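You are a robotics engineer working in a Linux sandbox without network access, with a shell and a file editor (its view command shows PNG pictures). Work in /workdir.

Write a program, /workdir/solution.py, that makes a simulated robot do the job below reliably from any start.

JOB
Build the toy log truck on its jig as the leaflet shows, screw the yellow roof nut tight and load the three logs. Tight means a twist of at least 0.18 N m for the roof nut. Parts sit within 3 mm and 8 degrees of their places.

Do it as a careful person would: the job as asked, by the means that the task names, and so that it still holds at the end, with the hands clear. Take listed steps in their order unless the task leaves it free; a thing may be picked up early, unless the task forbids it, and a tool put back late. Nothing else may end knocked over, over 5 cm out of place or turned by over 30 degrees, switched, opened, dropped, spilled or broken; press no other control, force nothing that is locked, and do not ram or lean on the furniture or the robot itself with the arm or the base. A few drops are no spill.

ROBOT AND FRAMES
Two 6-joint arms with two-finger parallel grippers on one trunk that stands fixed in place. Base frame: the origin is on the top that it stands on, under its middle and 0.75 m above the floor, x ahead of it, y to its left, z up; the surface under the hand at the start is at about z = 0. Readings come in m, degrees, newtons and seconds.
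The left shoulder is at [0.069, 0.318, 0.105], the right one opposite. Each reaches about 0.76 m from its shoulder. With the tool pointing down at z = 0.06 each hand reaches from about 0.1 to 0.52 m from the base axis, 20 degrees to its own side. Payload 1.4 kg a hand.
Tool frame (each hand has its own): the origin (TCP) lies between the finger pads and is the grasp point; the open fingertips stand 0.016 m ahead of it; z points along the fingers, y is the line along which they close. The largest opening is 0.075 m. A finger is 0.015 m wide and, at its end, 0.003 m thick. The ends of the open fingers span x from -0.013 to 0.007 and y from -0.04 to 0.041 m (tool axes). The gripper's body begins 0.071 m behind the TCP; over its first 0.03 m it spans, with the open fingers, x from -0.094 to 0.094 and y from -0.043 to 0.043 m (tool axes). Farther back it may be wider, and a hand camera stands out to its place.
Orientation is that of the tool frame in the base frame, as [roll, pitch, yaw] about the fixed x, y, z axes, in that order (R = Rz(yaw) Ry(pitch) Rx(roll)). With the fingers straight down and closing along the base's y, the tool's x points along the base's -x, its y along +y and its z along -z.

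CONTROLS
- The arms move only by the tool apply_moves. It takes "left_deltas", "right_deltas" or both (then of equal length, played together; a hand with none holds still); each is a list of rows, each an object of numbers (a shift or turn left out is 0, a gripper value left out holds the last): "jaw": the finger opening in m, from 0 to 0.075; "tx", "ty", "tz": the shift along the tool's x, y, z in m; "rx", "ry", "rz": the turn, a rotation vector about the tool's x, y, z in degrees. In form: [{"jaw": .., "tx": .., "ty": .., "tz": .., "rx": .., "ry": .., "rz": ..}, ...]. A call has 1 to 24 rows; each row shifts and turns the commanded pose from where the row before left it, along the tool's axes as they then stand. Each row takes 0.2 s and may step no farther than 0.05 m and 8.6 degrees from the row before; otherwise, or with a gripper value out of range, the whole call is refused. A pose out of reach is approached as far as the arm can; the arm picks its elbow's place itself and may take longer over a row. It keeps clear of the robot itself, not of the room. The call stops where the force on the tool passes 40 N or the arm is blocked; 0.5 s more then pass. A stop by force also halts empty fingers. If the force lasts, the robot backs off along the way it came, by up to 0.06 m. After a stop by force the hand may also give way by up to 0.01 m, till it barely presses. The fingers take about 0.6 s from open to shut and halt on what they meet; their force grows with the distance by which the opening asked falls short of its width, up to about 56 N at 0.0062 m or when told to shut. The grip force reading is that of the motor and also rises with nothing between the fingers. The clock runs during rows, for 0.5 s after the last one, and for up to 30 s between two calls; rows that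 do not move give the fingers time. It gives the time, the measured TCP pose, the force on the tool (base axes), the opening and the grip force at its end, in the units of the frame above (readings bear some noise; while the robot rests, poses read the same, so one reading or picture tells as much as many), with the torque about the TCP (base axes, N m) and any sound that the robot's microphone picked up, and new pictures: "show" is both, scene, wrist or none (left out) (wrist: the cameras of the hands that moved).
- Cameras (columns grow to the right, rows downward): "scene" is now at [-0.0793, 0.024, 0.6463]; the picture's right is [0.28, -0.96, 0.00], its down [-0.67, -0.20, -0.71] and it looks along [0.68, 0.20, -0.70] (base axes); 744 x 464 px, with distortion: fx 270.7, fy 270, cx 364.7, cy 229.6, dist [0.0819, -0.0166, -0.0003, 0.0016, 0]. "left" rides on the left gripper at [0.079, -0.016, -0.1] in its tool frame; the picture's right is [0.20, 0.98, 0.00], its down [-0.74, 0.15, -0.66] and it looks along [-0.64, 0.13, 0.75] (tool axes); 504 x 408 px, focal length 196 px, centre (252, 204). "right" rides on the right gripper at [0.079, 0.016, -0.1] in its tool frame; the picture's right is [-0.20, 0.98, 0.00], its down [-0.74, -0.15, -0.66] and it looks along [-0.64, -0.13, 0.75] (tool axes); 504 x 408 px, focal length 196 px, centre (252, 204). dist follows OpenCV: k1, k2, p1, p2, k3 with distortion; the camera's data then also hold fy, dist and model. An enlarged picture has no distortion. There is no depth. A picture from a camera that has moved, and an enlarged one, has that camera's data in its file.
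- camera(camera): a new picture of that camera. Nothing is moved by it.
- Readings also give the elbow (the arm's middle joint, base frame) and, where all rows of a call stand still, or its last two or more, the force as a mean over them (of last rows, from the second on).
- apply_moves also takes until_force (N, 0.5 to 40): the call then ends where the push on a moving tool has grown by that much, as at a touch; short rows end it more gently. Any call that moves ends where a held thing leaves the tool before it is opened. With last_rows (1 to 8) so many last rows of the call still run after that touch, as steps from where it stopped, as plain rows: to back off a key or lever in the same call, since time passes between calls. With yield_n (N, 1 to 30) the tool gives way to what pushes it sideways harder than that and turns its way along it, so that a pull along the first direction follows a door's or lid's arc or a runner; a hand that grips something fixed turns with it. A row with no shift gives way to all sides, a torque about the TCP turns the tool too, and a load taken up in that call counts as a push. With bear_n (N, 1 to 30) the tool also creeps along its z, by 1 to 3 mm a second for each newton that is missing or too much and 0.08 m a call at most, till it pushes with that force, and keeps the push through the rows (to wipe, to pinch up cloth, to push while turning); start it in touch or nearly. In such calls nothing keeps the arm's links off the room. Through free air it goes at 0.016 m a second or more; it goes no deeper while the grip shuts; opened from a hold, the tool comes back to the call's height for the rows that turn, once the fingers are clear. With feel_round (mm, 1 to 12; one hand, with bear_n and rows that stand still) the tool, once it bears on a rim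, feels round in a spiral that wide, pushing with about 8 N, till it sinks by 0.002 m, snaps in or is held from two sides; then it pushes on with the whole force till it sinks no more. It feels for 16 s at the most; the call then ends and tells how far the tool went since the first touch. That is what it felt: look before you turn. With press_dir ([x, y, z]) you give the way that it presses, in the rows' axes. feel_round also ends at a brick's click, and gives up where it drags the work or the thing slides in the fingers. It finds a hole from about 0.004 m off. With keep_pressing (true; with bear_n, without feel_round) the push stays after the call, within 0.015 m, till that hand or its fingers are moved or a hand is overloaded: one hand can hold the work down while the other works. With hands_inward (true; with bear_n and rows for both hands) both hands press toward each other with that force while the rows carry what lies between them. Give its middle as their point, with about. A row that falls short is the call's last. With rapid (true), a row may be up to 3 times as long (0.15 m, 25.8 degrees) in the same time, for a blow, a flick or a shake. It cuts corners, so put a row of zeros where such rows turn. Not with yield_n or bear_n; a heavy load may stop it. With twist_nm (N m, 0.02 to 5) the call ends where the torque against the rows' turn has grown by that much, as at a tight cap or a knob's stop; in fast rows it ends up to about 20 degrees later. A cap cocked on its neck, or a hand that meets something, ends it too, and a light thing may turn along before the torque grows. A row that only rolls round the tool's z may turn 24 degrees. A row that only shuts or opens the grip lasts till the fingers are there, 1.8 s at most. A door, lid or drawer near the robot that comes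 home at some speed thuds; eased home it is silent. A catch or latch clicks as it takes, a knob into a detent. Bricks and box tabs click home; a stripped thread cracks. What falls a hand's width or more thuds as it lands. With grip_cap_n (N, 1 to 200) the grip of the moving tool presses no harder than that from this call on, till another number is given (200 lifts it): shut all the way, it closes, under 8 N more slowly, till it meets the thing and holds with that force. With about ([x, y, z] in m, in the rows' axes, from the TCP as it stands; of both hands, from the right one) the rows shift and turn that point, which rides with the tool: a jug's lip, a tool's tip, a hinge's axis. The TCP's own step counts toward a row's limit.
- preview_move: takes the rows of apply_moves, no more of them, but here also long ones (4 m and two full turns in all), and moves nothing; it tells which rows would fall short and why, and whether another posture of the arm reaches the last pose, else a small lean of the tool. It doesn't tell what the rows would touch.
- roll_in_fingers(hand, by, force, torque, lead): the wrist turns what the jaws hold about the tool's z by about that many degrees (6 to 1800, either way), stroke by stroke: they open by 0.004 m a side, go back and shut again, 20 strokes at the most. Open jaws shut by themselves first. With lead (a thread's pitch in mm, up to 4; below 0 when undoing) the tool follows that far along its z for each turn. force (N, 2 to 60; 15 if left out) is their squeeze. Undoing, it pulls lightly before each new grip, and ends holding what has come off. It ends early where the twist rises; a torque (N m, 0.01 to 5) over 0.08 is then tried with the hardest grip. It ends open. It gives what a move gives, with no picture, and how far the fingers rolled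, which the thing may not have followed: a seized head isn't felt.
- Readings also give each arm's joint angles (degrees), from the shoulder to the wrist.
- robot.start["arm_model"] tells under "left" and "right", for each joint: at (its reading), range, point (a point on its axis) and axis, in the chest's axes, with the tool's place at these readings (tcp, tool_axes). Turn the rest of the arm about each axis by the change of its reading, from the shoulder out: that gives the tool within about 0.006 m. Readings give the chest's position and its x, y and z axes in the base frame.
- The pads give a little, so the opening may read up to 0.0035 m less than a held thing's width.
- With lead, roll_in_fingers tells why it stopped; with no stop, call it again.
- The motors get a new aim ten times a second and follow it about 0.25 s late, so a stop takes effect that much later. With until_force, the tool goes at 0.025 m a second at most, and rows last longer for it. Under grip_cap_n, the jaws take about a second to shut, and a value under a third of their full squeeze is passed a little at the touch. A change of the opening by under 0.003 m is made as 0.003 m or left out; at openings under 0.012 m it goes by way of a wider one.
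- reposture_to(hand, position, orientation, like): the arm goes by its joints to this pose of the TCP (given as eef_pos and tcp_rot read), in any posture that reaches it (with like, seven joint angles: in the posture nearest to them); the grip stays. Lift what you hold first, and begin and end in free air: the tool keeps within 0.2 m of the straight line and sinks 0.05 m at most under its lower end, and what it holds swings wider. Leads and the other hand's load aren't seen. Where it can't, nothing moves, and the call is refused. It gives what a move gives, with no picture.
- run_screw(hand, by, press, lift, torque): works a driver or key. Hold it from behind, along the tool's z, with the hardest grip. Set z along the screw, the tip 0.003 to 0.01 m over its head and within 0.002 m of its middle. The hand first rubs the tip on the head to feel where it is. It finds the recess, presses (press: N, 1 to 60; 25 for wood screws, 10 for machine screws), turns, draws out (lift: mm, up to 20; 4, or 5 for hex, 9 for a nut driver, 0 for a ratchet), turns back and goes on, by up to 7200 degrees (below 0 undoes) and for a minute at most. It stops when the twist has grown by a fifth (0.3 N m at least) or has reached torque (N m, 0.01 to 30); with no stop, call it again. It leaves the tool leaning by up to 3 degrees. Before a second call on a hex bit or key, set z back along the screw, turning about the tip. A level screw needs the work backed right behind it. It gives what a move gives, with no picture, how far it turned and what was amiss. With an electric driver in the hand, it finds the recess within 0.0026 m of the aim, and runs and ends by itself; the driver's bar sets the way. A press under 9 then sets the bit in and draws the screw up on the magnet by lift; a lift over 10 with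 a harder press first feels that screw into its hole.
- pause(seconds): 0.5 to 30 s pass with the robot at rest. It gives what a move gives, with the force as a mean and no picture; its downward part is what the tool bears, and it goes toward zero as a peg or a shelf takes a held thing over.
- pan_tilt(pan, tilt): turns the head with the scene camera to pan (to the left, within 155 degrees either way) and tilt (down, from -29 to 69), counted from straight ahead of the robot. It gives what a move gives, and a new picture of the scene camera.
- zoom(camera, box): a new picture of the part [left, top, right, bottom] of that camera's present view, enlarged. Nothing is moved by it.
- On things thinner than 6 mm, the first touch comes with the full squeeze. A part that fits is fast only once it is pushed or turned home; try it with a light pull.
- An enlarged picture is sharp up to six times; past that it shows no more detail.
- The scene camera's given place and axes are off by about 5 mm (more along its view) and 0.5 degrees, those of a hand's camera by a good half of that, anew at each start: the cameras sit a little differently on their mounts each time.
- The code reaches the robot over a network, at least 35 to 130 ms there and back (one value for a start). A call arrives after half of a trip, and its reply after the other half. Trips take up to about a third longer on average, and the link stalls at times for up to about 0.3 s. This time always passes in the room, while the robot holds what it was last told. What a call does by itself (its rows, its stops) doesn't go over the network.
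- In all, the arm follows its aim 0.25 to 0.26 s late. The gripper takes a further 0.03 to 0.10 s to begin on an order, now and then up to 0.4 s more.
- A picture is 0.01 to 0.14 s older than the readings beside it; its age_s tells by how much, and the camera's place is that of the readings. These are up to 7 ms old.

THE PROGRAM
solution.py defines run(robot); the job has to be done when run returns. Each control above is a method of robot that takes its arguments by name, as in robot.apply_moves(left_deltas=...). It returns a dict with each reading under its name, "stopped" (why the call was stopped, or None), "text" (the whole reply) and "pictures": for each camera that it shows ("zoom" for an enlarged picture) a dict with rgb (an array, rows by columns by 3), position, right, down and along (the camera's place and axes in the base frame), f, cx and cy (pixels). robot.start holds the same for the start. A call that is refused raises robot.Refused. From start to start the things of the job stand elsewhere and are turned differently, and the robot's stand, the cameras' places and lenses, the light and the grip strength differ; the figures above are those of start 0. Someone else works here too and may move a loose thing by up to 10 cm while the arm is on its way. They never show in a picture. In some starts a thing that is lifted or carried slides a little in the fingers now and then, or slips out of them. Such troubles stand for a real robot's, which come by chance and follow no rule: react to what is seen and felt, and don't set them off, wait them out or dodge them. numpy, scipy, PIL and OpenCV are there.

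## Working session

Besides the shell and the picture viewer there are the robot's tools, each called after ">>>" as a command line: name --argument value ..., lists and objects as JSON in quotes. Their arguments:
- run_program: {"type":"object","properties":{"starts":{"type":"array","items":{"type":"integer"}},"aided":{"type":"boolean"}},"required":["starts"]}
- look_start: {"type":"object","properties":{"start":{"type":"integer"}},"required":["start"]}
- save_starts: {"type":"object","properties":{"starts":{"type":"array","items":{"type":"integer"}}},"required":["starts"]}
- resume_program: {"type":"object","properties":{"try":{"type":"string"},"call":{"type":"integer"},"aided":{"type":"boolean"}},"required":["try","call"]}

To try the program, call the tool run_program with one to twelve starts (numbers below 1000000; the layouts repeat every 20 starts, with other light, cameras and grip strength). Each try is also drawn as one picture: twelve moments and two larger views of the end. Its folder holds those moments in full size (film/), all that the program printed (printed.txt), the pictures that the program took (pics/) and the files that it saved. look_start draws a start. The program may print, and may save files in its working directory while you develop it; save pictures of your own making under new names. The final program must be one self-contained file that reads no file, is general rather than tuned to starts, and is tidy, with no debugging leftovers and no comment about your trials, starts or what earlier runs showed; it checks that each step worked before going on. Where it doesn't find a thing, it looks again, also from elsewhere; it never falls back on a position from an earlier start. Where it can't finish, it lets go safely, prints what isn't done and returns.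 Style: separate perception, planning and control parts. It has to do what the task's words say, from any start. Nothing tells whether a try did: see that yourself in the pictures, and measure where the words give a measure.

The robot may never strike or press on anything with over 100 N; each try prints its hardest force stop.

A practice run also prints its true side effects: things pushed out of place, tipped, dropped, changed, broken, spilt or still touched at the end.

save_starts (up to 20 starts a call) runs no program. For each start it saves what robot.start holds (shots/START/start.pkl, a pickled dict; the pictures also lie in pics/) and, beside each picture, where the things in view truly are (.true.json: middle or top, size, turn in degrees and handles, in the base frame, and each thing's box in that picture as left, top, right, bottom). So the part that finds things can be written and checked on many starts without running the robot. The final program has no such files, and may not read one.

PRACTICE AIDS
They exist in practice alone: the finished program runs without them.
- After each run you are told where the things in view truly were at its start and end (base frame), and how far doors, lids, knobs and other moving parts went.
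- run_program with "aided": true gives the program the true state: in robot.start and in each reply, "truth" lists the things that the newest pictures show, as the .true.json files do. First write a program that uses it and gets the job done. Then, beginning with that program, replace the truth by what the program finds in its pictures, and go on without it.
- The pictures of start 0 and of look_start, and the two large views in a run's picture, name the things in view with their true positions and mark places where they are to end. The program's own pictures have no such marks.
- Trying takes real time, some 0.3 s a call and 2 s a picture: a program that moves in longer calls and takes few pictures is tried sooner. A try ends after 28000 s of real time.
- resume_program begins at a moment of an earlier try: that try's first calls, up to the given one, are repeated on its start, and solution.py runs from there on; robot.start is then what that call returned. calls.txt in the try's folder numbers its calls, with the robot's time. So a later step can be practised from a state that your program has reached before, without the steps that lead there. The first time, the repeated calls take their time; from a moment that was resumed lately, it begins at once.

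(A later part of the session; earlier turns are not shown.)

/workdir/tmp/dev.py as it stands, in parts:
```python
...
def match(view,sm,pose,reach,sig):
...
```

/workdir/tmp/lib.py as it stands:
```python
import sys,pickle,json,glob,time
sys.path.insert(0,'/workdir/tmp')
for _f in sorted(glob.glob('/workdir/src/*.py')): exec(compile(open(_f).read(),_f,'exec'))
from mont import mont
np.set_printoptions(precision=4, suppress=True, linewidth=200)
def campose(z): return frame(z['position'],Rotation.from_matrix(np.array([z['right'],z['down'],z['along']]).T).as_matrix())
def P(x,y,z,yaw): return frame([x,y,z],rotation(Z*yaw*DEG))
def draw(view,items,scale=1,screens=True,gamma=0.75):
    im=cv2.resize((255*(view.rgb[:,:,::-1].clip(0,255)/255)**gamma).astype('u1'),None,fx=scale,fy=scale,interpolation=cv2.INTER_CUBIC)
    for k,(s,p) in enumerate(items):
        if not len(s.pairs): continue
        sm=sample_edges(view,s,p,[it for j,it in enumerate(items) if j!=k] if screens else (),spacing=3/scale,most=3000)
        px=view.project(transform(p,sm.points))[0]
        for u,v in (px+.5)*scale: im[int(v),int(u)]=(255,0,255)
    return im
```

View /workdir/runs/019_start1/film.png

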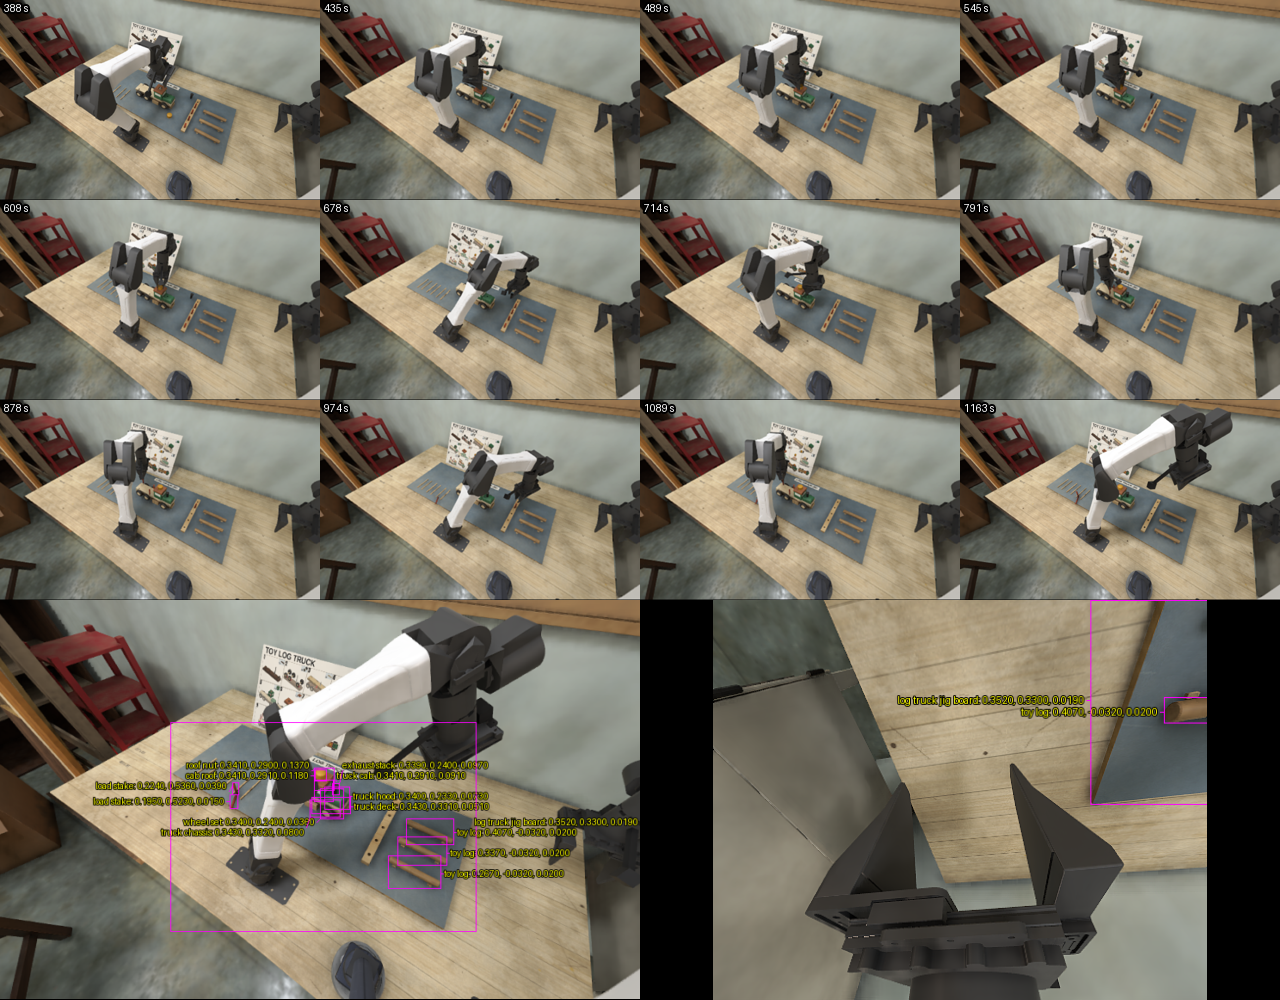

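```bash
cd /workdir; cat > tmp/lg.sh <<'E'
#!/bin/sh
# lg.sh RUN from to [all] -> compact log between calls
f=$(ls /workdir/runs/$1*/log.txt | head -1)
awk -v a=$2 -v b=$3 'match($0,/c[0-9]+\]/){n=substr($0,RSTART+1,RLENGTH-2)+0} n>=a&&n<=b' $f | { if [ "$4" = all ]; then cat; elif [ "$4" = brief ]; then grep -v -e '  v[0-9]' -e '  move' -e '  wiggle' -e '  jaw'; else grep -v '  v[0-9]'; fi; } | sed -E 's/^\[ *[0-9.]+ //; s/ +/ /g; s/, /,/g; s/-0\.0([],])/0\1/g; s/([^0-9])0\.0([],])/\10\2/g; s/guarded/g/; s/ Mz -?0\.0[0-9]*//' | cut -c1-${W:-150}
E
chmod +x tmp/lg.sh; tmp/lg.sh 019 575 830 brief
```

```text
c577] nut [ 41.94 -0.1 100.56]
c581] nut [ 41.92 -0.1 100.37]
c597] CHECK roof nut [-0.3,-0.2,0,0.0,0,0.0]
c597] ===== exhaust stack cpu 14 wall 527
c597] plan (455,127,55) face -25 lean 10 -> (335,239,119) face -83 lean 10 direct w 19 cost 0.0
c613] taken [-0.7,-0.4,-0.7,0.3,-0.3,0]
c617] seat h 22.0 lead 19.5 [2.2,-4.7,19.5,-0.9,0.9,0] in hand [0,-0.4,-0.8,0.5,0.6,-0.1]
c617] gate 0.012
c622] seat h 15.0 lead 12.4 [-0.3,-1.8,12.3,-1.4,0.7,0] in hand [0.2,-0.1,0.1,1.3,1.3,-0.2]
c627] seat h 15.0 lead 12.9 [2.6,-0.6,12.9,-0.3,0.4,0] in hand [-0.8,0.1,1.6,1.4,1.7,-0.2]
c631] seat h 15.0 lead 15.4 [1.5,-0.6,15.4,0,-0.1,0] in hand [-1.2,0.1,2.2,1.4,1.8,-0.3]
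c635] seat h 15.0 lead 14.6 [1.2,-0.4,14.6,0.1,0.3,0] in hand [-1.3,0.2,2.7,1.3,2.0,-0.2]
c639] seat h 5.0 lead 9.2 [-0.3,0.6,9.2,0.7,0,0] in hand [-1.6,0.2,3.0,1.3,1.9,-0.2]
c645] seat h 15.0 lead 15.6 [0.2,-1.1,15.6,-0.2,0.1,0] in hand [-1.6,0.2,3.0,1.3,1.9,-0.2]
c649] seat h 5.0 lead 8.9 [0.2,-0.1,8.9,0.6,-0.2,0] in hand [-1.8,0.3,3.1,1.3,1.9,-0.2]
c655] seat h 15.0 lead 17.9 [-2.6,-0.7,17.9,0.1,0.8,0] in hand [0.9,0,0.1,1.1,2.7,-0.2]
c660] seat h 15.0 lead 15.7 [0.1,0.5,15.7,0.3,-0.3,0] in hand [0.7,-0.1,-0.3,1.0,2.2,-0.2]
c664] seat h 5.0 lead 1.4 [0.1,-0.7,1.4,-0.2,0,0.0] in hand [0.7,-0.1,-0.3,1.0,2.3,-0.2]
c668] seat h 0.0 lead -0.2 [-0.3,-1.0,-0.2,0.5,-0.1,0] in hand [0.7,-0.1,-0.3,1.0,2.3,-0.2]
c674] CHECK exhaust stack [0.3,-0.5,0,0,0,0]
c674] ===== stake 1 cpu 28 wall 641
c674] plan (239,80,59) face -50 lean 0 -> (363,349,91) face 37 lean 0 direct w 8 cost 0.0
c688] taken [0.5,-0.2,0.6,-0.1,-1.2,0]
c692] seat h 26.0 lead 28.2 [0.9,1.3,28.2,-1.5,-2.1,0] in hand [1.9,0.3,1.6,0,1.7,0]
c692] gate 0.016
c697] seat h 19.0 lead 18.0 [-1.6,-0.5,18.0,-0.2,-0.3,0] in hand [1.6,0.2,1.9,0.1,1.7,0]
c702] seat h 19.0 lead 19.1 [-0.2,0.2,19.1,1.0,-0.1,0] in hand [0.3,0.3,2.6,0.6,1.0,0]
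c706] seat h 9.0 lead 11.7 [-1.0,0.7,11.7,0.6,0.1,0] in hand [0.7,0.2,2.6,0.6,1.3,0]
c711] seat h 0.0 lead -0.3 [0.3,-1.1,-0.4,2.6,1.8,0] in hand [1.8,0.1,3.8,0.7,-1.2,0]
c717] CHECK stake 1 [-0.2,0.3,0,0.0,0,0]
c717] ===== stake 2 cpu 34 wall 701
c717] plan (290,80,59) face -49 lean 0 -> (318,352,91) face 57 lean 0 direct w 8 cost 0.0
c732] taken [1.6,0.1,-0.1,-0.1,-0.1,0]
c736] seat h 26.0 lead 26.3 [1.3,-0.3,26.2,-1.1,-4.3,0] in hand [1.6,0,0.6,0.6,4.1,0]
c736] gate 0.016
c741] seat h 19.0 lead 13.0 [1.3,-0.6,12.9,1.6,2.6,0] in hand [1.2,-0.2,6.9,0.6,0.9,0]
c741] MISHAP in check_hold the stake slid in the fingers
c741] RECOVER True
c742] ===== stake 2 cpu 40 wall 735
c742] plan HELD (318,352,124) face 57 lean 1 -> (318,352,98) face 7 lean 1 direct w 8 cost 0.0
c746] seat h 26.0 lead 34.0 [-2.0,1.0,34.0,0.9,0.6,0] in hand [-0.4,0.1,-5.2,0.3,-0.7,0]
c746] gate 0.016
c746] MISHAP in check_hold the stake slid in the fingers
c746] RECOVER True
c746] ===== stake 2 cpu 41 wall 742
c746] plan HELD (319,354,127) face 8 lean 2 -> (318,353,93) face 47 lean 0 direct w 8 cost 0.0
c750] seat h 26.0 lead 25.4 [2.5,1.0,25.4,-0.2,-0.1,0] in hand [0.1,0,-0.4,0.2,-0.1,0]
c750] gate 0.016
c755] seat h 19.0 lead 18.5 [-0.4,-0.2,18.5,0.1,0.1,0] in hand [0,0.1,-0.4,0.1,-0.2,0]
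c759] seat h 9.0 lead 6.8 [0,-0.7,6.7,4.2,3.3,0] in hand [-1.6,-0.1,1.6,0.7,-5.0,0]
c763] seat h 0.0 lead 0.3 [-0.8,0.5,0.3,1.0,0.2,0] in hand [-1.7,-0.1,1.5,0.7,-5.1,0]
c769] CHECK stake 2 [-0.1,0,0,0,0,0.0]
c769] ===== stake 3 cpu 44 wall 778
c769] plan (339,80,59) face -38 lean 10 -> (367,434,91) face 27 lean 10 direct w 8 cost 0.0
c783] taken [-1.4,0,1.7,0.4,-0.3,-0.1]
c787] seat h 26.0 lead 27.2 [3.9,0.8,27.2,0.3,-0.4,0] in hand [-1.9,0,2.2,0.5,-0.5,-0.1]
c787] gate 0.016
c792] seat h 19.0 lead 19.8 [-1.2,-1.3,19.8,0.3,0,0] in hand [-1.9,0,2.2,0.4,-0.5,-0.1]
c797] seat h 19.0 lead 21.4 [-0.3,0.3,21.4,0.6,0.3,0] in hand [-1.8,0,1.9,0.3,-0.8,-0.1]
c801] seat h 9.0 lead 8.4 [0.1,-0.2,8.4,0.3,0.3,0] in hand [-2.0,0,2.2,0.3,-0.8,0]
c805] seat h 0.0 lead 2.3 [0.1,-0.1,2.3,0.9,0.6,0] in hand [-2.1,0.1,2.4,0.2,-0.8,0]
c809] seat h 0.0 lead 2.4 [0,-0.1,2.4,0.9,0.6,0] in hand [-2.1,0.1,2.4,0.2,-0.8,0]
c813] seat h 0.0 lead 2.3 [-0.1,0,2.3,1.1,0.4,0] in hand [-2.2,0.1,2.5,0.2,-0.7,0]
c817] seat h 0.0 lead 2.2 [-0.2,0,2.2,1.0,0.2,0] in hand [-2.2,0.1,2.5,0.2,-0.7,0]
c821] seat h 0.0 lead 2.1 [-0.6,0.1,2.1,0.9,0.3,0] in hand [-2.3,0.1,2.6,0.2,-0.7,0]
c821] MISHAP in slide_down the stake 3 sticks on its way down
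c821] RECOVER True
c822] ===== stake 3 cpu 53 wall 886
c822] plan HELD (366,434,118) face 27 lean 10 -> (367,433,91) face 27 lean 10 direct w 8 cost 0.0
c826] seat h 26.0 lead 25.0 [-2.5,3.3,25.0,-2.9,-2.2,0] in hand [-3.5,0.4,4.2,0.6,3.0,-0.1]
c826] gate 0.016
c826] MISHAP in check_hold the stake slid in the fingers
c826] RECOVER True
c827] ===== stake 3 cpu 55 wall 892
c827] plan HELD (360,431,121) face 27 lean 13 -> (361,430,94) face 27 lean 13 direct w 8 cost 0.0
```

```bash
cd /workdir; W=200 tmp/lg.sh 019 608 641 all | grep -v -e move -e jaw;  W=200 tmp/lg.sh 019 725 747 all | grep -v -e move -e jaw; cat tmp/show.py
```

```text
c608] v64 left f685 exhau 0.66/195 d0.8,0.1; stake 0.84/29 d0.4,0.1; mat 0.81/43 d0.1,0.0
c613] v65 left f196 log 0.76/85 d0.9,0.2; exhau 0.54/56 d0.5,0.3; stake 0.72/33 d0.2,0.2; stake 0.74/39 d0.7,0.0; mat 0.82/74 d0.7,0.1
c613] taken [-0.7,-0.4,-0.7,0.3,-0.3,0]
c615] v66 left f196 roof 0.67/56 d1.0,0.2; wheel 0.61/62 d0.8,0.3; roof 0.57/233 d0.2,0.1; exhau 0.42/56 d0.1,0.1; log 0.74/33 d1.4,0.2; hood 0.50/30 d0.2,0.1
c616] v67 left f685 roof 0.50/116 d0.2,0.0; exhau 0.42/185 d0.4,0.6; hood 0.42/107 d0.4,0.1
c617] v68 scene f1714 chass 0.83/28 d0.1,0.0; wheel 0.70/199 d0.3,0.1; wheel 0.73/213 d0.2,0.1; exhau 0.52/26 d0.5,0.1; hood 0.46/292 d0.2,0.1
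c617] seat h 22.0 lead 19.5 [2.2,-4.7,19.5,-0.9,0.9,0] in hand [0,-0.4,-0.8,0.5,0.6,-0.1]
c617] gate 0.012
c620] v69 left f196 roof 0.72/57 d0.7,0.1; wheel 0.64/63 d0.2,0.1; roof 0.45/267 d0.3,0.2; exhau 0.48/42 d0.9,1.2; log 0.80/33 d0.8,0.1; hood 0.50/20 d0.2,0.0
c621] v70 left f687 roof 0.52/145 d0.3,0.0; exhau 0.42/158 d2.1,1.6; hood 0.50/75 d0.3,0.1
c622] v71 scene f1712 chass 0.80/30 d0.1,0.0; wheel 0.70/199 d0.3,0.1; wheel 0.72/213 d0.2,0.1; exhau 0.39/20 d0.6,0.1; hood 0.45/287 d0.2,0.0
c622] seat h 15.0 lead 12.4 [-0.3,-1.8,12.3,-1.4,0.7,0] in hand [0.2,-0.1,0.1,1.3,1.3,-0.2]
c625] v72 left f196 roof 0.71/57 d0.4,0.1; wheel 0.52/65 d0.2,0.1; roof 0.51/268 d0.2,0.2; exhau 0.47/48 d1.8,0.3; log 0.77/33 d0.6,0.1; hood 0.51/25 d0.1,0.0
c626] v73 left f687 roof 0.50/144 d0.2,0.0; exhau 0.38/167 d1.0,1.1; hood 0.50/90 d0.2,0.0
c627] v74 scene f1712 chass 0.80/30 d0.1,0.0; wheel 0.70/199 d0.3,0.1; wheel 0.72/213 d0.2,0.1; exhau 0.35/23 d2.4,0.5; hood 0.46/289 d0.1,0.0
c627] seat h 15.0 lead 12.9 [2.6,-0.6,12.9,-0.3,0.4,0] in hand [-0.8,0.1,1.6,1.4,1.7,-0.2]
c629] v75 left f196 roof 0.77/55 d0.3,0.0; wheel 0.63/63 d0.2,0.1; roof 0.51/257 d0.1,0.1; exhau 0.46/46 d0.7,0.1; log 0.77/32 d0.6,0.1; hood 0.44/34 d0.1,0.0
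c630] v76 left f687 roof 0.53/162 d0.1,0.0; exhau 0.38/170 d0.3,0.6; hood 0.44/101 d0.1,0.0
c631] v77 scene f1712 chass 0.80/30 d0.1,0.0; wheel 0.70/199 d0.3,0.1; wheel 0.73/213 d0.2,0.0; exhau 0.41/22 d3.0,0.3; hood 0.48/290 d0.1,0.0
c631] seat h 15.0 lead 15.4 [1.5,-0.6,15.4,0,-0.1,0] in hand [-1.2,0.1,2.2,1.4,1.8,-0.3]
c633] v78 left f196 roof 0.76/55 d0.3,0.0; wheel 0.58/63 d0.1,0.0; roof 0.52/255 d0.1,0.1; exhau 0.42/46 d0.5,0.3; log 0.76/32 d0.4,0.1; hood 0.44/33 d0.1,0.0
c634] v79 left f685 roof 0.49/170 d0.2,0.1; exhau 0.38/159 d1.0,1.4; hood 0.42/102 d0.1,0.0
c635] v80 scene f1712 chass 0.79/30 d0.1,0.0; wheel 0.71/200 d0.3,0.0; wheel 0.73/213 d0.1,0.0; exhau 0.39/21 d3.4,0.3; hood 0.48/289 d0.1,0.0
c635] seat h 15.0 lead 14.6 [1.2,-0.4,14.6,0.1,0.3,0] in hand [-1.3,0.2,2.7,1.3,2.0,-0.2]
c636] wiggle 23 (334,242,130) face -83 lean 12 miss [-0.6,-0.1,-4.0,0,0.5,0.1] F [0.1,0,3.7] g 
c637] v81 left f196 roof 0.76/56 d1.0,0.1; wheel 0.57/63 d0.1,0.0; roof 0.54/262 d0.2,0.1; exhau 0.43/36 d0.4,0.1; log 0.77/32 d0.3,0.0; hood 0.47/20 d0.1,0.0
c638] v82 left f687 roof 0.50/195 d0.1,0.0; exhau 0.39/125 d1.4,1.7; hood 0.47/76 d0.2,0.0
c639] v83 scene f1692 chass 0.82/29 d0,0.0; wheel 0.72/200 d0.2,0.0; wheel 0.73/212 d0.1,0.0; exhau 0.35/21 d3.8,0.6; hood 0.49/285 d0.1,0.0
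c639] seat h 5.0 lead 9.2 [-0.3,0.6,9.2,0.7,0,0] in hand [-1.6,0.2,3.0,1.3,1.9,-0.2]
c725] v130 left f196 log 0.66/72 d0.5,0.2; log 0.70/26 d0.4,0.1; wheel 0.51/50 d0.6,0.1; log 0.55/19 d0.3,0.1; chass 0.62/33 d0.1,0.0; stake 0.72/26 d0.1,0.1
c727] v131 left f687 log 0.78/62 d0.3,0.1; stake 0.78/99 d0.2,1.5; stake 0.77/317 d2.0,0.4; log 0.73/38 d0.1,0.0
c732] v132 left f196 wheel 0.52/73 d1.4,0.3; log 0.70/67 d1.1,0.1; log 0.72/41 d0.1,0.0; stake 0.68/25 d0.5,0.3
c732] taken [1.6,0.1,-0.1,-0.1,-0.1,0]
c734] v133 left f196 roof 0.80/44 d0.8,0.1; roof 0.62/279 d0.8,0.4; wheel 0.43/69 d0.7,0.3; wheel 0.65/58 d0.4,0.2; deck 0.82/72 d0.1,0.1; stake 0.54/26 d0.2,0.1
c735] v134 left f687 wheel 0.53/189 d0.8,0.2; stake 0.31/92 d0.1,0.1; deck 0.86/143 d0.1,0.0
c736] v135 scene f1714 wheel 0.74/203 d0.1,0.0; wheel 0.81/174 d0.1,0.0; deck 0.86/252 d0.1,0.0; stake 0.66/47 d0.7,4.3
c736] seat h 26.0 lead 26.3 [1.3,-0.3,26.2,-1.1,-4.3,0] in hand [1.6,0,0.6,0.6,4.1,0]
c736] gate 0.016
c739] v136 left f196 chass 0.43/41 d1.4,0.3; roof 0.73/69 d1.2,0.3; roof 0.64/261 d0.8,0.3; wheel 0.30/65 d0.5,0.2; wheel 0.34/59 d0.3,0.1; deck 0.54/119 d0.4,0.2; stake 0.53/25 d3.8,5.1
c740] v137 left f687 wheel 0.43/164 d0.7,0.1; stake 0.40/65 d3.2,2.6; deck 0.78/150 d0.1,0.0
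c741] v138 scene f1712 wheel 0.79/193 d0.1,0.0; wheel 0.72/199 d0.1,0.0; deck 0.84/239 d0.1,0.0; stake 0.60/41 d2.7,2.0
c741] seat h 19.0 lead 13.0 [1.3,-0.6,12.9,1.6,2.6,0] in hand [1.2,-0.2,6.9,0.6,0.9,0]
c741] MISHAP in check_hold the stake slid in the fingers
c741] RECOVER True
c742] ===== stake 2 cpu 40 wall 735
c742] plan HELD (318,352,124) face 57 lean 1 -> (318,352,98) face 7 lean 1 direct w 8 cost 0.0
c744] v139 left f196 wheel 0.63/120 d0.8,0.1; wheel 0.48/90 d0.5,0.2; roof 0.76/28 d0.4,0.0; wheel 0.43/87 d0.2,0.1; deck 0.76/185 d0.1,0.1; stake 0.62/22 d1.7,2.0
c745] v140 left f687 wheel 0.64/211 d0.2,0.0; stake 0.49/74 d3.0,2.2; deck 0.83/303 d0.1,0.2
c746] v141 scene f1714 wheel 0.76/203 d0,0.0; wheel 0.80/174 d0.1,0.0; deck 0.87/222 d0.1,0.0; stake 0.76/46 d1.6,0.6
c746] seat h 26.0 lead 34.0 [-2.0,1.0,34.0,0.9,0.6,0] in hand [-0.4,0.1,-5.2,0.3,-0.7,0]
c746] gate 0.016
c746] MISHAP in check_hold the stake slid in the fingers
c746] RECOVER True
c746] ===== stake 2 cpu 41 wall 742
c746] plan HELD (319,354,127) face 8 lean 2 -> (318,353,93) face 47 lean 0 direct w 8 cost 0.0
# show.py RUN cols scale idx...   (idx: n, nb = before fit, nr = raw)
exec(open('/workdir/tmp/lib.py').read())
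KINDS={k.name:k for k in list(globals().values()) if isinstance(k,Kind)}
def load(run): return pickle.load(open(glob.glob(f'/workdir/runs/{run}*/log.pkl')[0],'rb'))
def view_of(e,when='after'): return View(np.float32(cv2.imdecode(e['jpg'],1)[:,:,::-1]),e['focal'],e['centre'],e['pose'] if when=='after' else e['pose0'])
def render(e,mode,scale):
    when='before' if mode=='b' else 'after'; v=view_of(e,when); s=e[when]
    items=[(KINDS[n].shape,p) for n,p,h in s['things']]+[(finger_shape(s['opening']),s['hand'])]
    if e['camera']=='scene' and mode!='r':
        b=Bench(pickle.load(open('/workdir/shots/0/start.pkl','rb'))); b.hand.joints=s['joints']; b.hand.correct(s['errors']); b.opening=s['opening']; items=items[:-1]+b.robot_screens('scene')
    im=draw(v,[] if mode=='r' else items,scale)
    cv2.putText(im,f"{e['i']}{mode} {e['tag']} c{e['call']}",(3,14),0,0.5,(0,255,255),1); return im
if __name__=='__main__' and len(sys.argv)>4:
    L=load(sys.argv[1])['log']; ims=[]
    for a in sys.argv[4:]:
        mode=a[-1] if a[-1] in 'br' else ''; ims.append(render(L[int(a.rstrip('br'))],mode,float(sys.argv[3])))
    mont(ims,int(sys.argv[2]),'/workdir/tmp/m.png')
```

```bash
cd /workdir; cat src/c_edges.py
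```

```text
# ======================================================================================================
# Perception: pictures, and fitting shapes to their edges
# ======================================================================================================

def tones(colours):
    logs = np.log(colours + 10)
    return np.stack([logs.mean(-1), logs[..., 0] - logs[..., 1], logs[..., 1] - logs[..., 2]], -1)


def likeness(shades, ranges):
    """How well tones agree with the ranges of paints, from 0 to 1."""
    excess = np.maximum(np.maximum(ranges[..., 0] - shades, shades - ranges[..., 1]), 0)
    return np.exp(-0.5 * np.sum((excess / np.float32([0.15, 0.04, 0.05])) ** 2, -1))


PAINT_RANGES = np.float32(list(PAINTS.values()))
MAP_BORDER = 50


class View:
    """A picture without distortion, in balanced colours, with its camera's pose."""

    def __init__(self, rgb, focal, centre, pose):
        self.rgb, self.focal, self.centre, self.pose = rgb, focal, centre, pose
        self.size = np.array(rgb.shape[1::-1])
        self.smooth = cv2.GaussianBlur(rgb, (0, 0), 0.7)
        self._paint_maps = {}

    @classmethod
    def of(cls, picture, pose):
        return cls(np.float32(picture["rgb"]), picture["f"], np.array([picture["cx"], picture["cy"]]) - 0.5, pose)

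    def balanced(self, mat_colour):
        """The view with the mat at MAT_COLOUR; what is burnt out stays white."""
        gains = np.float32(MAT_COLOUR / mat_colour)
        burnt = np.clip((self.rgb.min(2, keepdims=True) - 200) / 45, 0, 1)
        return View(self.rgb * (gains + burnt * (gains.max() - gains)), self.focal, self.centre, self.pose)

    def reduced(self, factor):
        if factor < 1.2:
            return self
        rgb = cv2.resize(self.rgb, None, fx=1 / factor, fy=1 / factor, interpolation=cv2.INTER_AREA)
        return View(rgb, self.focal / factor, (self.centre + 0.5) / factor - 0.5, self.pose)

    @cached_property
    def tones(self):
        return tones(self.smooth)

    def paint_map(self, paint):
        if paint not in self._paint_maps:
            self._paint_maps[paint] = np.pad(likeness(self.tones, PAINT_RANGES[paint]), MAP_BORDER)
        return self._paint_maps[paint]

    @cached_property
    def edge_maps(self):
        """How much each pixel lies on an edge, for eight directions of the edge's normal."""
        dx, dy = (cv2.Sobel(self.smooth, cv2.CV_32F, *order) / 4 for order in ((1, 0), (0, 1)))
        level = (np.linalg.norm(self.smooth, axis=2) + 60) ** 2
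        xx, yy, xy = (np.einsum("vuc,vuc->vu", a, b) / level for a, b in ((dx, dx), (dy, dy), (dx, dy)))
        maps = []
        for angle in np.arange(8) * np.pi / 8:
            c, s = np.float32([np.cos(angle), np.sin(angle)])
            energy = np.maximum((c * c - 2 * s * s) * xx + (s * s - 2 * c * c) * yy + 6 * c * s * xy, 0)
            maps.append(np.pad(cv2.GaussianBlur(energy / (energy + np.float32(0.01)), (0, 0), 1.0), MAP_BORDER))
        return np.array(maps)

    def scale(self, point):
        """Pixels to a metre at a point."""
        return self.focal / max(self.project(point)[1], 0.03)

    def pixel_rates(self, points, directions, origin):
        """How the points' pixels move along the directions, for a step of the points about an origin."""
        local = transform(inverse(self.pose), points)
        depth = local[:, 2:]
        rates = np.c_[directions, -np.sum(directions * local[:, :2], 1) / depth[:, 0]] * self.focal / depth
        rates = rates @ self.pose[:3, :3].T
        return np.c_[rates, np.cross(points - origin, rates)]

    def project(self, points):
        """Pixels and depths of points."""
        local = transform(inverse(self.pose), points)
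        depth = np.maximum(local[..., 2], 5 * MM)
        return self.centre + self.focal * local[..., :2] / depth[..., None], local[..., 2]

    def ray(self, pixels):
        flat = (np.asarray(pixels) - self.centre) / self.focal
        return np.concatenate([flat, np.ones_like(flat[..., :1])], -1) @ self.pose[:3, :3].T

    def on_level(self, pixels, height):
        """Where the pixels' rays meet a level plane."""
        rays = self.ray(pixels)
        return self.pose[:3, 3] + rays * ((height - self.pose[2, 3]) / rays[..., 2:])

    def contains(self, pixels, margin=2):
        return np.all((pixels >= margin) & (pixels <= self.size - 1 - margin), -1)

    def silhouette(self, solids, pose):
        """The mask of the pixels that the solids cover."""
        mask = np.zeros(self.size[::-1], np.uint8)
        for solid in solids:
            cv2.fillConvexPoly(mask, cv2.convexHull(np.int32(self.project(transform(pose, solid.points))[0])), 1)
        return mask

    def read(self, pixels):
        flat = np.float32(pixels).reshape(len(pixels), -1, 2)
        values = cv2.remap(self.smooth, flat, None, cv2.INTER_LINEAR, borderMode=cv2.BORDER_REPLICATE)
        return values.reshape(pixels.shape[:-1] + (3,))


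@dataclass
class Samples:
    """Points on the visible edges of a shape, in the shape's frame."""
    points: np.ndarray
    tangents: np.ndarray
    inward: np.ndarray
    outline: np.ndarray
    paints: np.ndarray

    def __len__(self):
        return len(self.points)

    def select(self, keep):
        return Samples(*(value[keep] for value in vars(self).values()))

    def in_picture(self, view, pose):
        """Pixels, and the edges' normals in the picture, which point into the shape at its outline."""
        pixels = view.project(transform(pose, self.points))[0]
        along = unit(view.project(transform(pose, self.points + 0.2 * MM * self.tangents))[0] - pixels)
        inner = view.project(transform(pose, self.points + 0.2 * MM * self.inward))[0] - pixels
        normals = np.c_[-along[:, 1], along[:, 0]]
        return pixels, normals * np.where(np.sum(normals * inner, 1) < 0, -1, 1)[:, None]


def sample_edges(view, shape, pose, screens=(), spacing=4.0, most=200):
    """Evenly spread points on the edges that show; `screens` are other (shape, pose) that may hide them."""
    eye = transform(inverse(pose), view.pose[:3, 3])
    start, end = shape.points[shape.pairs[:, 0]], shape.points[shape.pairs[:, 1]]
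    facing = np.einsum("eki,ei->ek", shape.normals, unit(eye - (start + end) / 2))
    outline = (facing[:, 0] > 0) != (facing[:, 1] > 0)
    shown = outline | (~shape.rounded & (facing.min(1) > 0.1))
    first, first_depth = view.project(transform(pose, start))
    last, last_depth = view.project(transform(pose, end))
    shown &= (np.minimum(first_depth, last_depth) > 10 * MM)
    shown &= np.all(np.maximum(first, last) > 0, 1) & np.all(np.minimum(first, last) < view.size, 1)
    lengths = np.linalg.norm(last - first, axis=1) * shown
    ends = np.cumsum(lengths)
    spacing = max(spacing, ends[-1] / (4 * most))
    places = np.arange(spacing / 2, ends[-1], spacing)
    edge = np.searchsorted(ends, places)
    share = 1 - (ends[edge] - places) / lengths[edge]
    share = share * first_depth[edge] / (share * first_depth[edge] + (1 - share) * last_depth[edge])
    points = start[edge] + share[:, None] * (end - start)[edge]
    samples = Samples(points, unit(end - start)[edge], -shape.normals[edge].sum(1), outline[edge], shape.paints[edge])
    samples = samples.select(view.contains(view.project(transform(pose, points))[0]))
    if len(samples) > 2 * most:
        samples = samples.select(np.linspace(0, len(samples) - 1, 2 * most).astype(int))
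    samples = samples.select(~shape.hides(samples.points, eye))
    for screen, screen_pose in screens:
        change = inverse(screen_pose) @ pose
        samples = samples.select(~screen.hides(transform(change, samples.points), transform(change, eye)))
    return samples


def match_edges(view, samples, pixels, normals, slack):
    """For each sample, the offset along its normal to the likeliest edge, and that edge's quality from 0 to 1."""
    reach = int(np.ceil(2.5 * slack.max())) + 1
    line = pixels[:, None] + np.arange(-reach - 3, reach + 4)[:, None] * normals[:, None]
    along = np.c_[normals[:, 1], -normals[:, 0]][:, None]
    colours = sum(view.read(line + side * along) for side in (-1.5, 0, 1.5)) / 3
    slope = np.linalg.norm(colours[:, 3:-1] - colours[:, 1:-3], axis=2) * view.contains(line[:, 2:-2], 1)
    before, here, after = slope[:, :-2], slope[:, 1:-1], slope[:, 2:]
    peak = (here >= before) & (here > after)
    offsets = np.arange(-reach, reach + 1) + peak * (before - after) / 2 / np.minimum(before - 2 * here + after, -1e-6)
    energy = (here / (np.linalg.norm(colours[:, 3:-3], axis=2) + 60)) ** 2
    painted = likeness(tones(colours), PAINT_RANGES[samples.paints][:, None])
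    inside, outside = np.maximum(painted[:, 5:-1], painted[:, 6:]), np.maximum(painted[:, 1:-5], painted[:, :-6])
    painted = np.where(samples.outline[:, None], inside, np.maximum(inside, outside))
    quality = peak * energy / (energy + 0.002) * (0.1 + 0.9 * painted) * np.exp(-0.5 * (offsets / slack[:, None]) ** 2)
    best = np.arange(len(pixels)), quality.argmax(1)
    return offsets[best], quality[best]


@dataclass
class Fit:
    """A pose with its covariance; support is the share of the `count` edge samples that the picture confirms."""
    pose: np.ndarray
    spread: np.ndarray
    support: float = 0.0
    count: int = 0


def model_error(view, points, origin):
    """What no number of samples removes: the covariance of a pose due to small flaws of the model."""
    middle = points.mean(0)
    extent = max(np.sqrt(np.mean(np.sum((points - middle) ** 2, 1))), 3 * MM)
    flaw = np.hypot(0.12 * MM, 0.2 / view.scale(middle))
    sight = middle - view.pose[:3, 3]
    error = np.diag([flaw ** 2] * 3 + [(flaw / extent) ** 2] * 3)
    error[:3, :3] += np.outer(sight, sight) * (1.5 * flaw / extent) ** 2
    return carry(origin - middle) @ error @ carry(origin - middle).T


def refine(view, shape, prior, start, screens):
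    """Draws a shape from `start` onto the picture's edges, weighing them against the prior fit."""
    pose, known, covariance = start, np.linalg.inv(prior.spread), prior.spread
    for stage, most_slack in enumerate((3.5, 2.5, 1.6, 1.0, 0.5)):
        if stage in (0, 2):
            samples = sample_edges(view, shape, pose, screens)
        if len(samples) < 10:
            return Fit(prior.pose, prior.spread)
        points = transform(pose, samples.points)
        pixels, normals = samples.in_picture(view, pose)
        rates = view.pixel_rates(points, normals, pose[:3, 3])
        doubt = np.sqrt(np.einsum("ni,ij,nj->n", rates, prior.spread, rates))
        least = np.hypot(0.9, 0.2 * MM * view.scale(points.mean(0)))
        offsets, quality = match_edges(view, samples, pixels, normals, np.hypot(least, np.minimum(doubt, most_slack)))
        weighted = rates.T * quality ** 2 / least ** 2
        discount = np.linalg.inv(np.eye(6) + weighted @ rates @ model_error(view, points, pose[:3, 3]))
        covariance = np.linalg.inv(known + discount @ weighted @ rates)
        pose = nudged(pose, covariance @ (discount @ weighted @ offsets + known @ difference(prior.pose, pose)))
    return Fit(pose, (covariance + covariance.T) / 2, float(quality.mean()), len(samples))


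def slide(view, shape, pose, covariance, reach, screens=()):
    """Slides the shape's drawing over the picture by up to `reach` pixels: the best (score, pose)."""
    samples = sample_edges(view, shape, pose, screens, most=60)
    if len(samples) < 10:
        return 0.0, pose
    pixels, normals = samples.in_picture(view, pose)
    direction = np.round(np.arctan2(normals[:, 1], normals[:, 0]) * 8 / np.pi).astype(int) % 8
    reach = int(min(reach, MAP_BORDER - 4))
    window = (2 * reach + 1,) * 2
    spots, inner = (np.round(pixels + depth * normals).astype(int) + MAP_BORDER - reach for depth in (0, 2.5))
    votes = sliding_window_view(view.edge_maps, window, (1, 2))[direction, spots[:, 1], spots[:, 0]]
    for paint in np.unique(samples.paints):
        own = (samples.paints == paint) & samples.outline
        votes[own] *= 0.1 + 0.9 * sliding_window_view(view.paint_map(paint), window)[inner[own, 1], inner[own, 0]]
    scores = (votes * np.where(samples.outline, 1, 0.5)[:, None, None]).sum(0) / (len(samples) + 5)
    anchor = samples.points.mean(0)
    goal = view.project(transform(pose, anchor))[0] + np.unravel_index(scores.argmax(), scores.shape)[::-1] - reach
    for _ in range(3):
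        point = transform(pose, anchor)
        rates = view.pixel_rates(np.array([point, point]), np.eye(2), pose[:3, 3])
        miss = np.linalg.solve(rates @ covariance @ rates.T + 0.25 * np.eye(2), goal - view.project(point)[0])
        pose = nudged(pose, covariance @ rates.T @ miss)
    return float(scores.max()), pose


def best_fit(view, shape, prior, starts, screens):
    fits = [refine(view, shape, prior, start, screens) for start in starts]
    return max(fits, key=lambda fit: fit.support * fit.count / (fit.count + 10) - 0.004 * surprise(fit, prior))


def surprise(fit, prior):
    step = difference(fit.pose, prior.pose)
    return step @ np.linalg.solve(prior.spread, step)


def align(view, shape, prior, screens):
    """The shape's pose in a view, searched as widely as the prior's covariance asks."""
    samples = sample_edges(view, shape, prior.pose, screens, most=60)
    if len(samples) < 10:
        return Fit(prior.pose, prior.spread)
    points = transform(prior.pose, samples.points)
    rates = np.array([view.pixel_rates(points, np.tile(way, (len(points), 1)), prior.pose[:3, 3]) for way in np.eye(2)])
    common = rates.mean(1)
    shift, warp = (np.sqrt(np.mean(np.einsum("...i,ij,...j->...", part, prior.spread, part)))
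                   for part in (common, rates - common[:, None]))
    starts = [prior.pose]
    if max(shift, warp) > 2:
        factor = np.clip(max(warp / 3, shift / 12), 1, 4)
        coarse = view.reduced(factor)
        gain = prior.spread @ common.T @ np.linalg.inv(common @ prior.spread @ common.T)
        steps = np.random.default_rng(0).multivariate_normal(np.zeros(6), 1.5 * prior.spread, int(min(warp * 6, 40)))
        guesses = [prior.pose] + [nudged(prior.pose, step - gain @ common @ step) for step in steps]
        found = [slide(coarse, shape, guess, prior.spread, 3 * shift / factor + 2, screens) for guess in guesses]
        starts += [pose for _, pose in sorted(found, key=lambda item: -item[0])[:3]]
        if coarse is not view:
            starts = [refine(coarse, shape, prior, start, screens).pose for start in starts]
    return best_fit(view, shape, prior, starts, screens)
```

```bash
cd /workdir; python tmp/show.py 019 3 0.9 67r 67 68 134r 134 135 136 137 138
```

```text
(no output)
```

View /workdir/tmp/m.png

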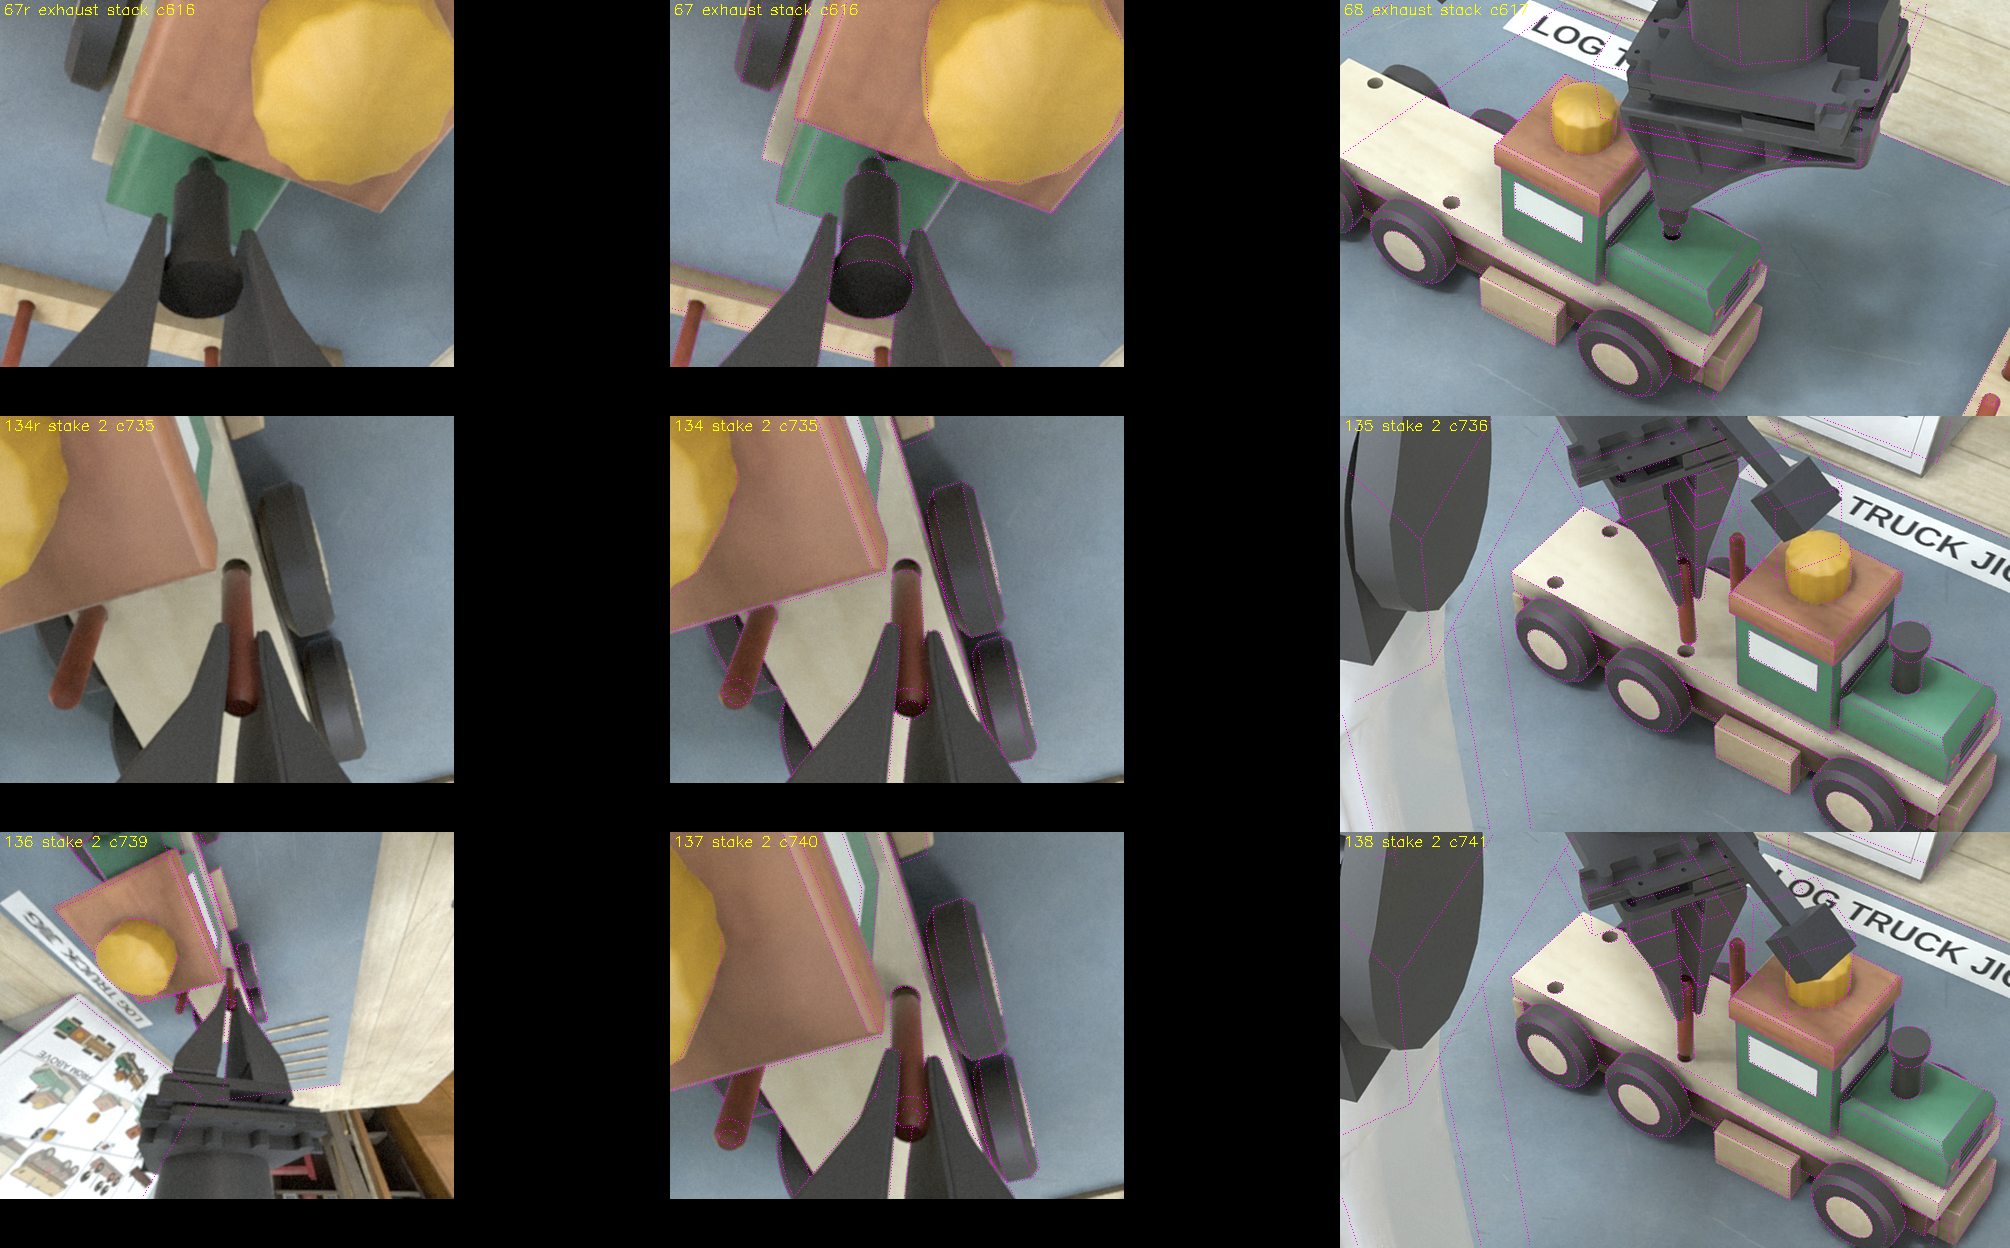

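```bash
cd /workdir; W=170 tmp/lg.sh 019 778 813 all | sed -E 's/(wheel|roof|log|chass) [0-9.]+\/[0-9]+ d[0-9.,]+;? ?//g'
```

```text
c778] move 1 (338,80,60) face -38 lean 10 miss [0.8,-0.6,-0.9,0,0.2,0.1] F [0.9,-0.9,1.0] g 
c779] v160 left f685 stake 0.75/105 d0.4,1.0; stake 0.80/203 d0.9,0.2
c780] move 1 (339,80,59) face -38 lean 10 miss [0.2,-0.4,-0.5,0.2,0,0] F [-1.5,0.7,0.5] 
c781] jaw 0 0.0066
c782] move 2 (337,80,97) face -38 lean 9 miss [1.7,0,2.5,-0.3,-0.5,-0.2] F [0.3,0.9,-1.9] 
c783] v161 left f196 stake 0.78/28 d1.6,0.6
c783] taken [-1.4,0,1.7,0.4,-0.3,-0.1]
c784] move 40 (366,430,120) face 27 lean 10 miss [0.6,2.8,-1.2,0.2,-0.1,0.4] F [2.4,-1.0,0.7] 
c785] v162 left f196 stake 0.62/33 d0.1,0.0; deck 0.76/146 d0.1,0.1; stake 0.50/31 d0.6,0.2; stake 0.51/23 d1.1,0.2
c786] v163 left f687 stake 0.37/78 d3.2,1.2; deck 0.90/65 d0,0.0
c787] v164 scene f1721 deck 0.91/223 d0,0.0; stake 0.65/17 d0.4,0.3
c787] seat h 26.0 lead 27.2 [3.9,0.8,27.2,0.3,-0.4,0] in hand [-1.9,0,2.2,0.5,-0.5,-0.1]
c787] gate 0.016
c788] move 1 (365,434,112) face 27 lean 10 miss [0.7,-1.8,0.3,-0.1,0.3,-0.1] F [1.5,0.8,0.3] 
c789] move 1 (365,432,112) face 27 lean 10 miss [1.1,-0.1,-0.2,0,0.2,-0.1] F [-1.9,0.4,-0.6] 
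c790] v165 left f196 stake 0.58/35 d0.2,0.1; deck 0.80/114 d0.1,0.1; stake 0.52/25 d0.2,0.1; stake 0.42/23 d0.5,0.0
c791] v166 left f687 stake 0.32/78 d1.4,0.2; deck 0.92/48 d0,0.0
c792] v167 scene f1719 deck 0.89/228 d0,0.0; stake 0.69/13 d0.1,0.1
c792] seat h 19.0 lead 19.8 [-1.2,-1.3,19.8,0.3,0,0] in hand [-1.9,0,2.2,0.4,-0.5,-0.1]
c793] move 1 (366,433,114) face 27 lean 10 miss [0.3,-1.0,-1.7,-0.2,0.3,-0.2] F [-2.8,-1.0,-1.7] 
c794] move 1 (366,432,114) face 27 lean 10 miss [-0.1,0.1,-1.8,-0.2,0.3,0] F [0.8,1.1,0.4] 
c795] v168 left f196 stake 0.62/33 d0.1,0.0; deck 0.79/113 d0.1,0.0; stake 0.58/21 d0.2,0.1; stake 0.39/23 d0.6,0.1
c796] v169 left f687 stake 0.34/77 d1.6,0.2; deck 0.93/51 d0,0.0
c797] v170 scene f1719 deck 0.89/228 d0,0.0; stake 0.83/14 d0.4,0.3
c797] seat h 19.0 lead 21.4 [-0.3,0.3,21.4,0.6,0.3,0] in hand [-1.8,0,1.9,0.3,-0.8,-0.1]
c798] wiggle 23 (365,433,101) face 27 lean 10 miss [0.8,-0.3,0.5,-0.3,0.2,-0.1] F [1.3,0.6,1.3] g 
c799] v171 left f196 stake 0.62/36 d0.1,0.0; stake 0.53/33 d0.2,0.1; deck 0.82/91 d0.1,0.0; stake 0.56/18 d0.4,0.1
c800] v172 left f687 stake 0.30/64 d0.9,0.2; deck 0.88/40 d0,0.0
c801] v173 scene f1719 deck 0.88/218 d0,0.0
c801] seat h 9.0 lead 8.4 [0.1,-0.2,8.4,0.3,0.3,0] in hand [-2.0,0,2.2,0.3,-0.8,0]
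c802] move 1 (365,433,94) face 27 lean 10 miss [0.9,-0.3,-5.6,-0.6,0.7,-0.2] F [-5.2,-3.8,0.4] g 
c803] v174 left f196 stake 0.63/39 d0.1,0.0; stake 0.54/44 d0.2,0.1; deck 0.85/115 d0.1,0.0; stake 0.54/15 d0.2,0.0
c804] v175 left f685 stake 0.32/56 d0.5,0.1; deck 0.89/54 d0.1,0.0
c805] v176 scene f1697 deck 0.86/233 d0,0.0
c805] seat h 0.0 lead 2.3 [0.1,-0.1,2.3,0.9,0.6,0] in hand [-2.1,0.1,2.4,0.2,-0.8,0]
c806] wiggle 23 (365,431,95) face 27 lean 10 miss [0.5,0.8,-6.1,-0.5,0.8,0.1] F [-1.3,-1.5,2.9] g 
c807] v177 left f196 stake 0.57/43 d0.3,0.1; stake 0.57/40 d0,0.0; deck 0.85/115 d0.1,0.0; stake 0.41/20 d0.1,0.0
c808] v178 left f685 stake 0.31/54 d0.5,0.1; deck 0.91/55 d0.1,0.0
c809] v179 scene f1697 deck 0.86/232 d0,0.0
c809] seat h 0.0 lead 2.4 [0,-0.1,2.4,0.9,0.6,0] in hand [-2.1,0.1,2.4,0.2,-0.8,0]
c810] wiggle 23 (365,433,95) face 27 lean 11 miss [0.7,-0.4,-6.3,-0.4,1.1,0.1] F [-1.2,-1.0,2.1] g 
c811] v180 left f196 stake 0.58/40 d0.1,0.0; stake 0.61/42 d0.2,0.1; deck 0.87/118 d0.1,0.0; stake 0.46/20 d0.1,0.1
c812] v181 left f685 deck 0.89/56 d0.1,0.0; stake 0.29/55 d0.4,0.1
c813] v182 scene f1697 deck 0.86/232 d0,0.0
c813] seat h 0.0 lead 2.3 [-0.1,0,2.3,1.1,0.4,0] in hand [-2.2,0.1,2.5,0.2,-0.7,0]
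```

```bash
cd /workdir; python tmp/show.py 019 3 0.9 165 166 168 169 178 179
```

```text
(no output)
```

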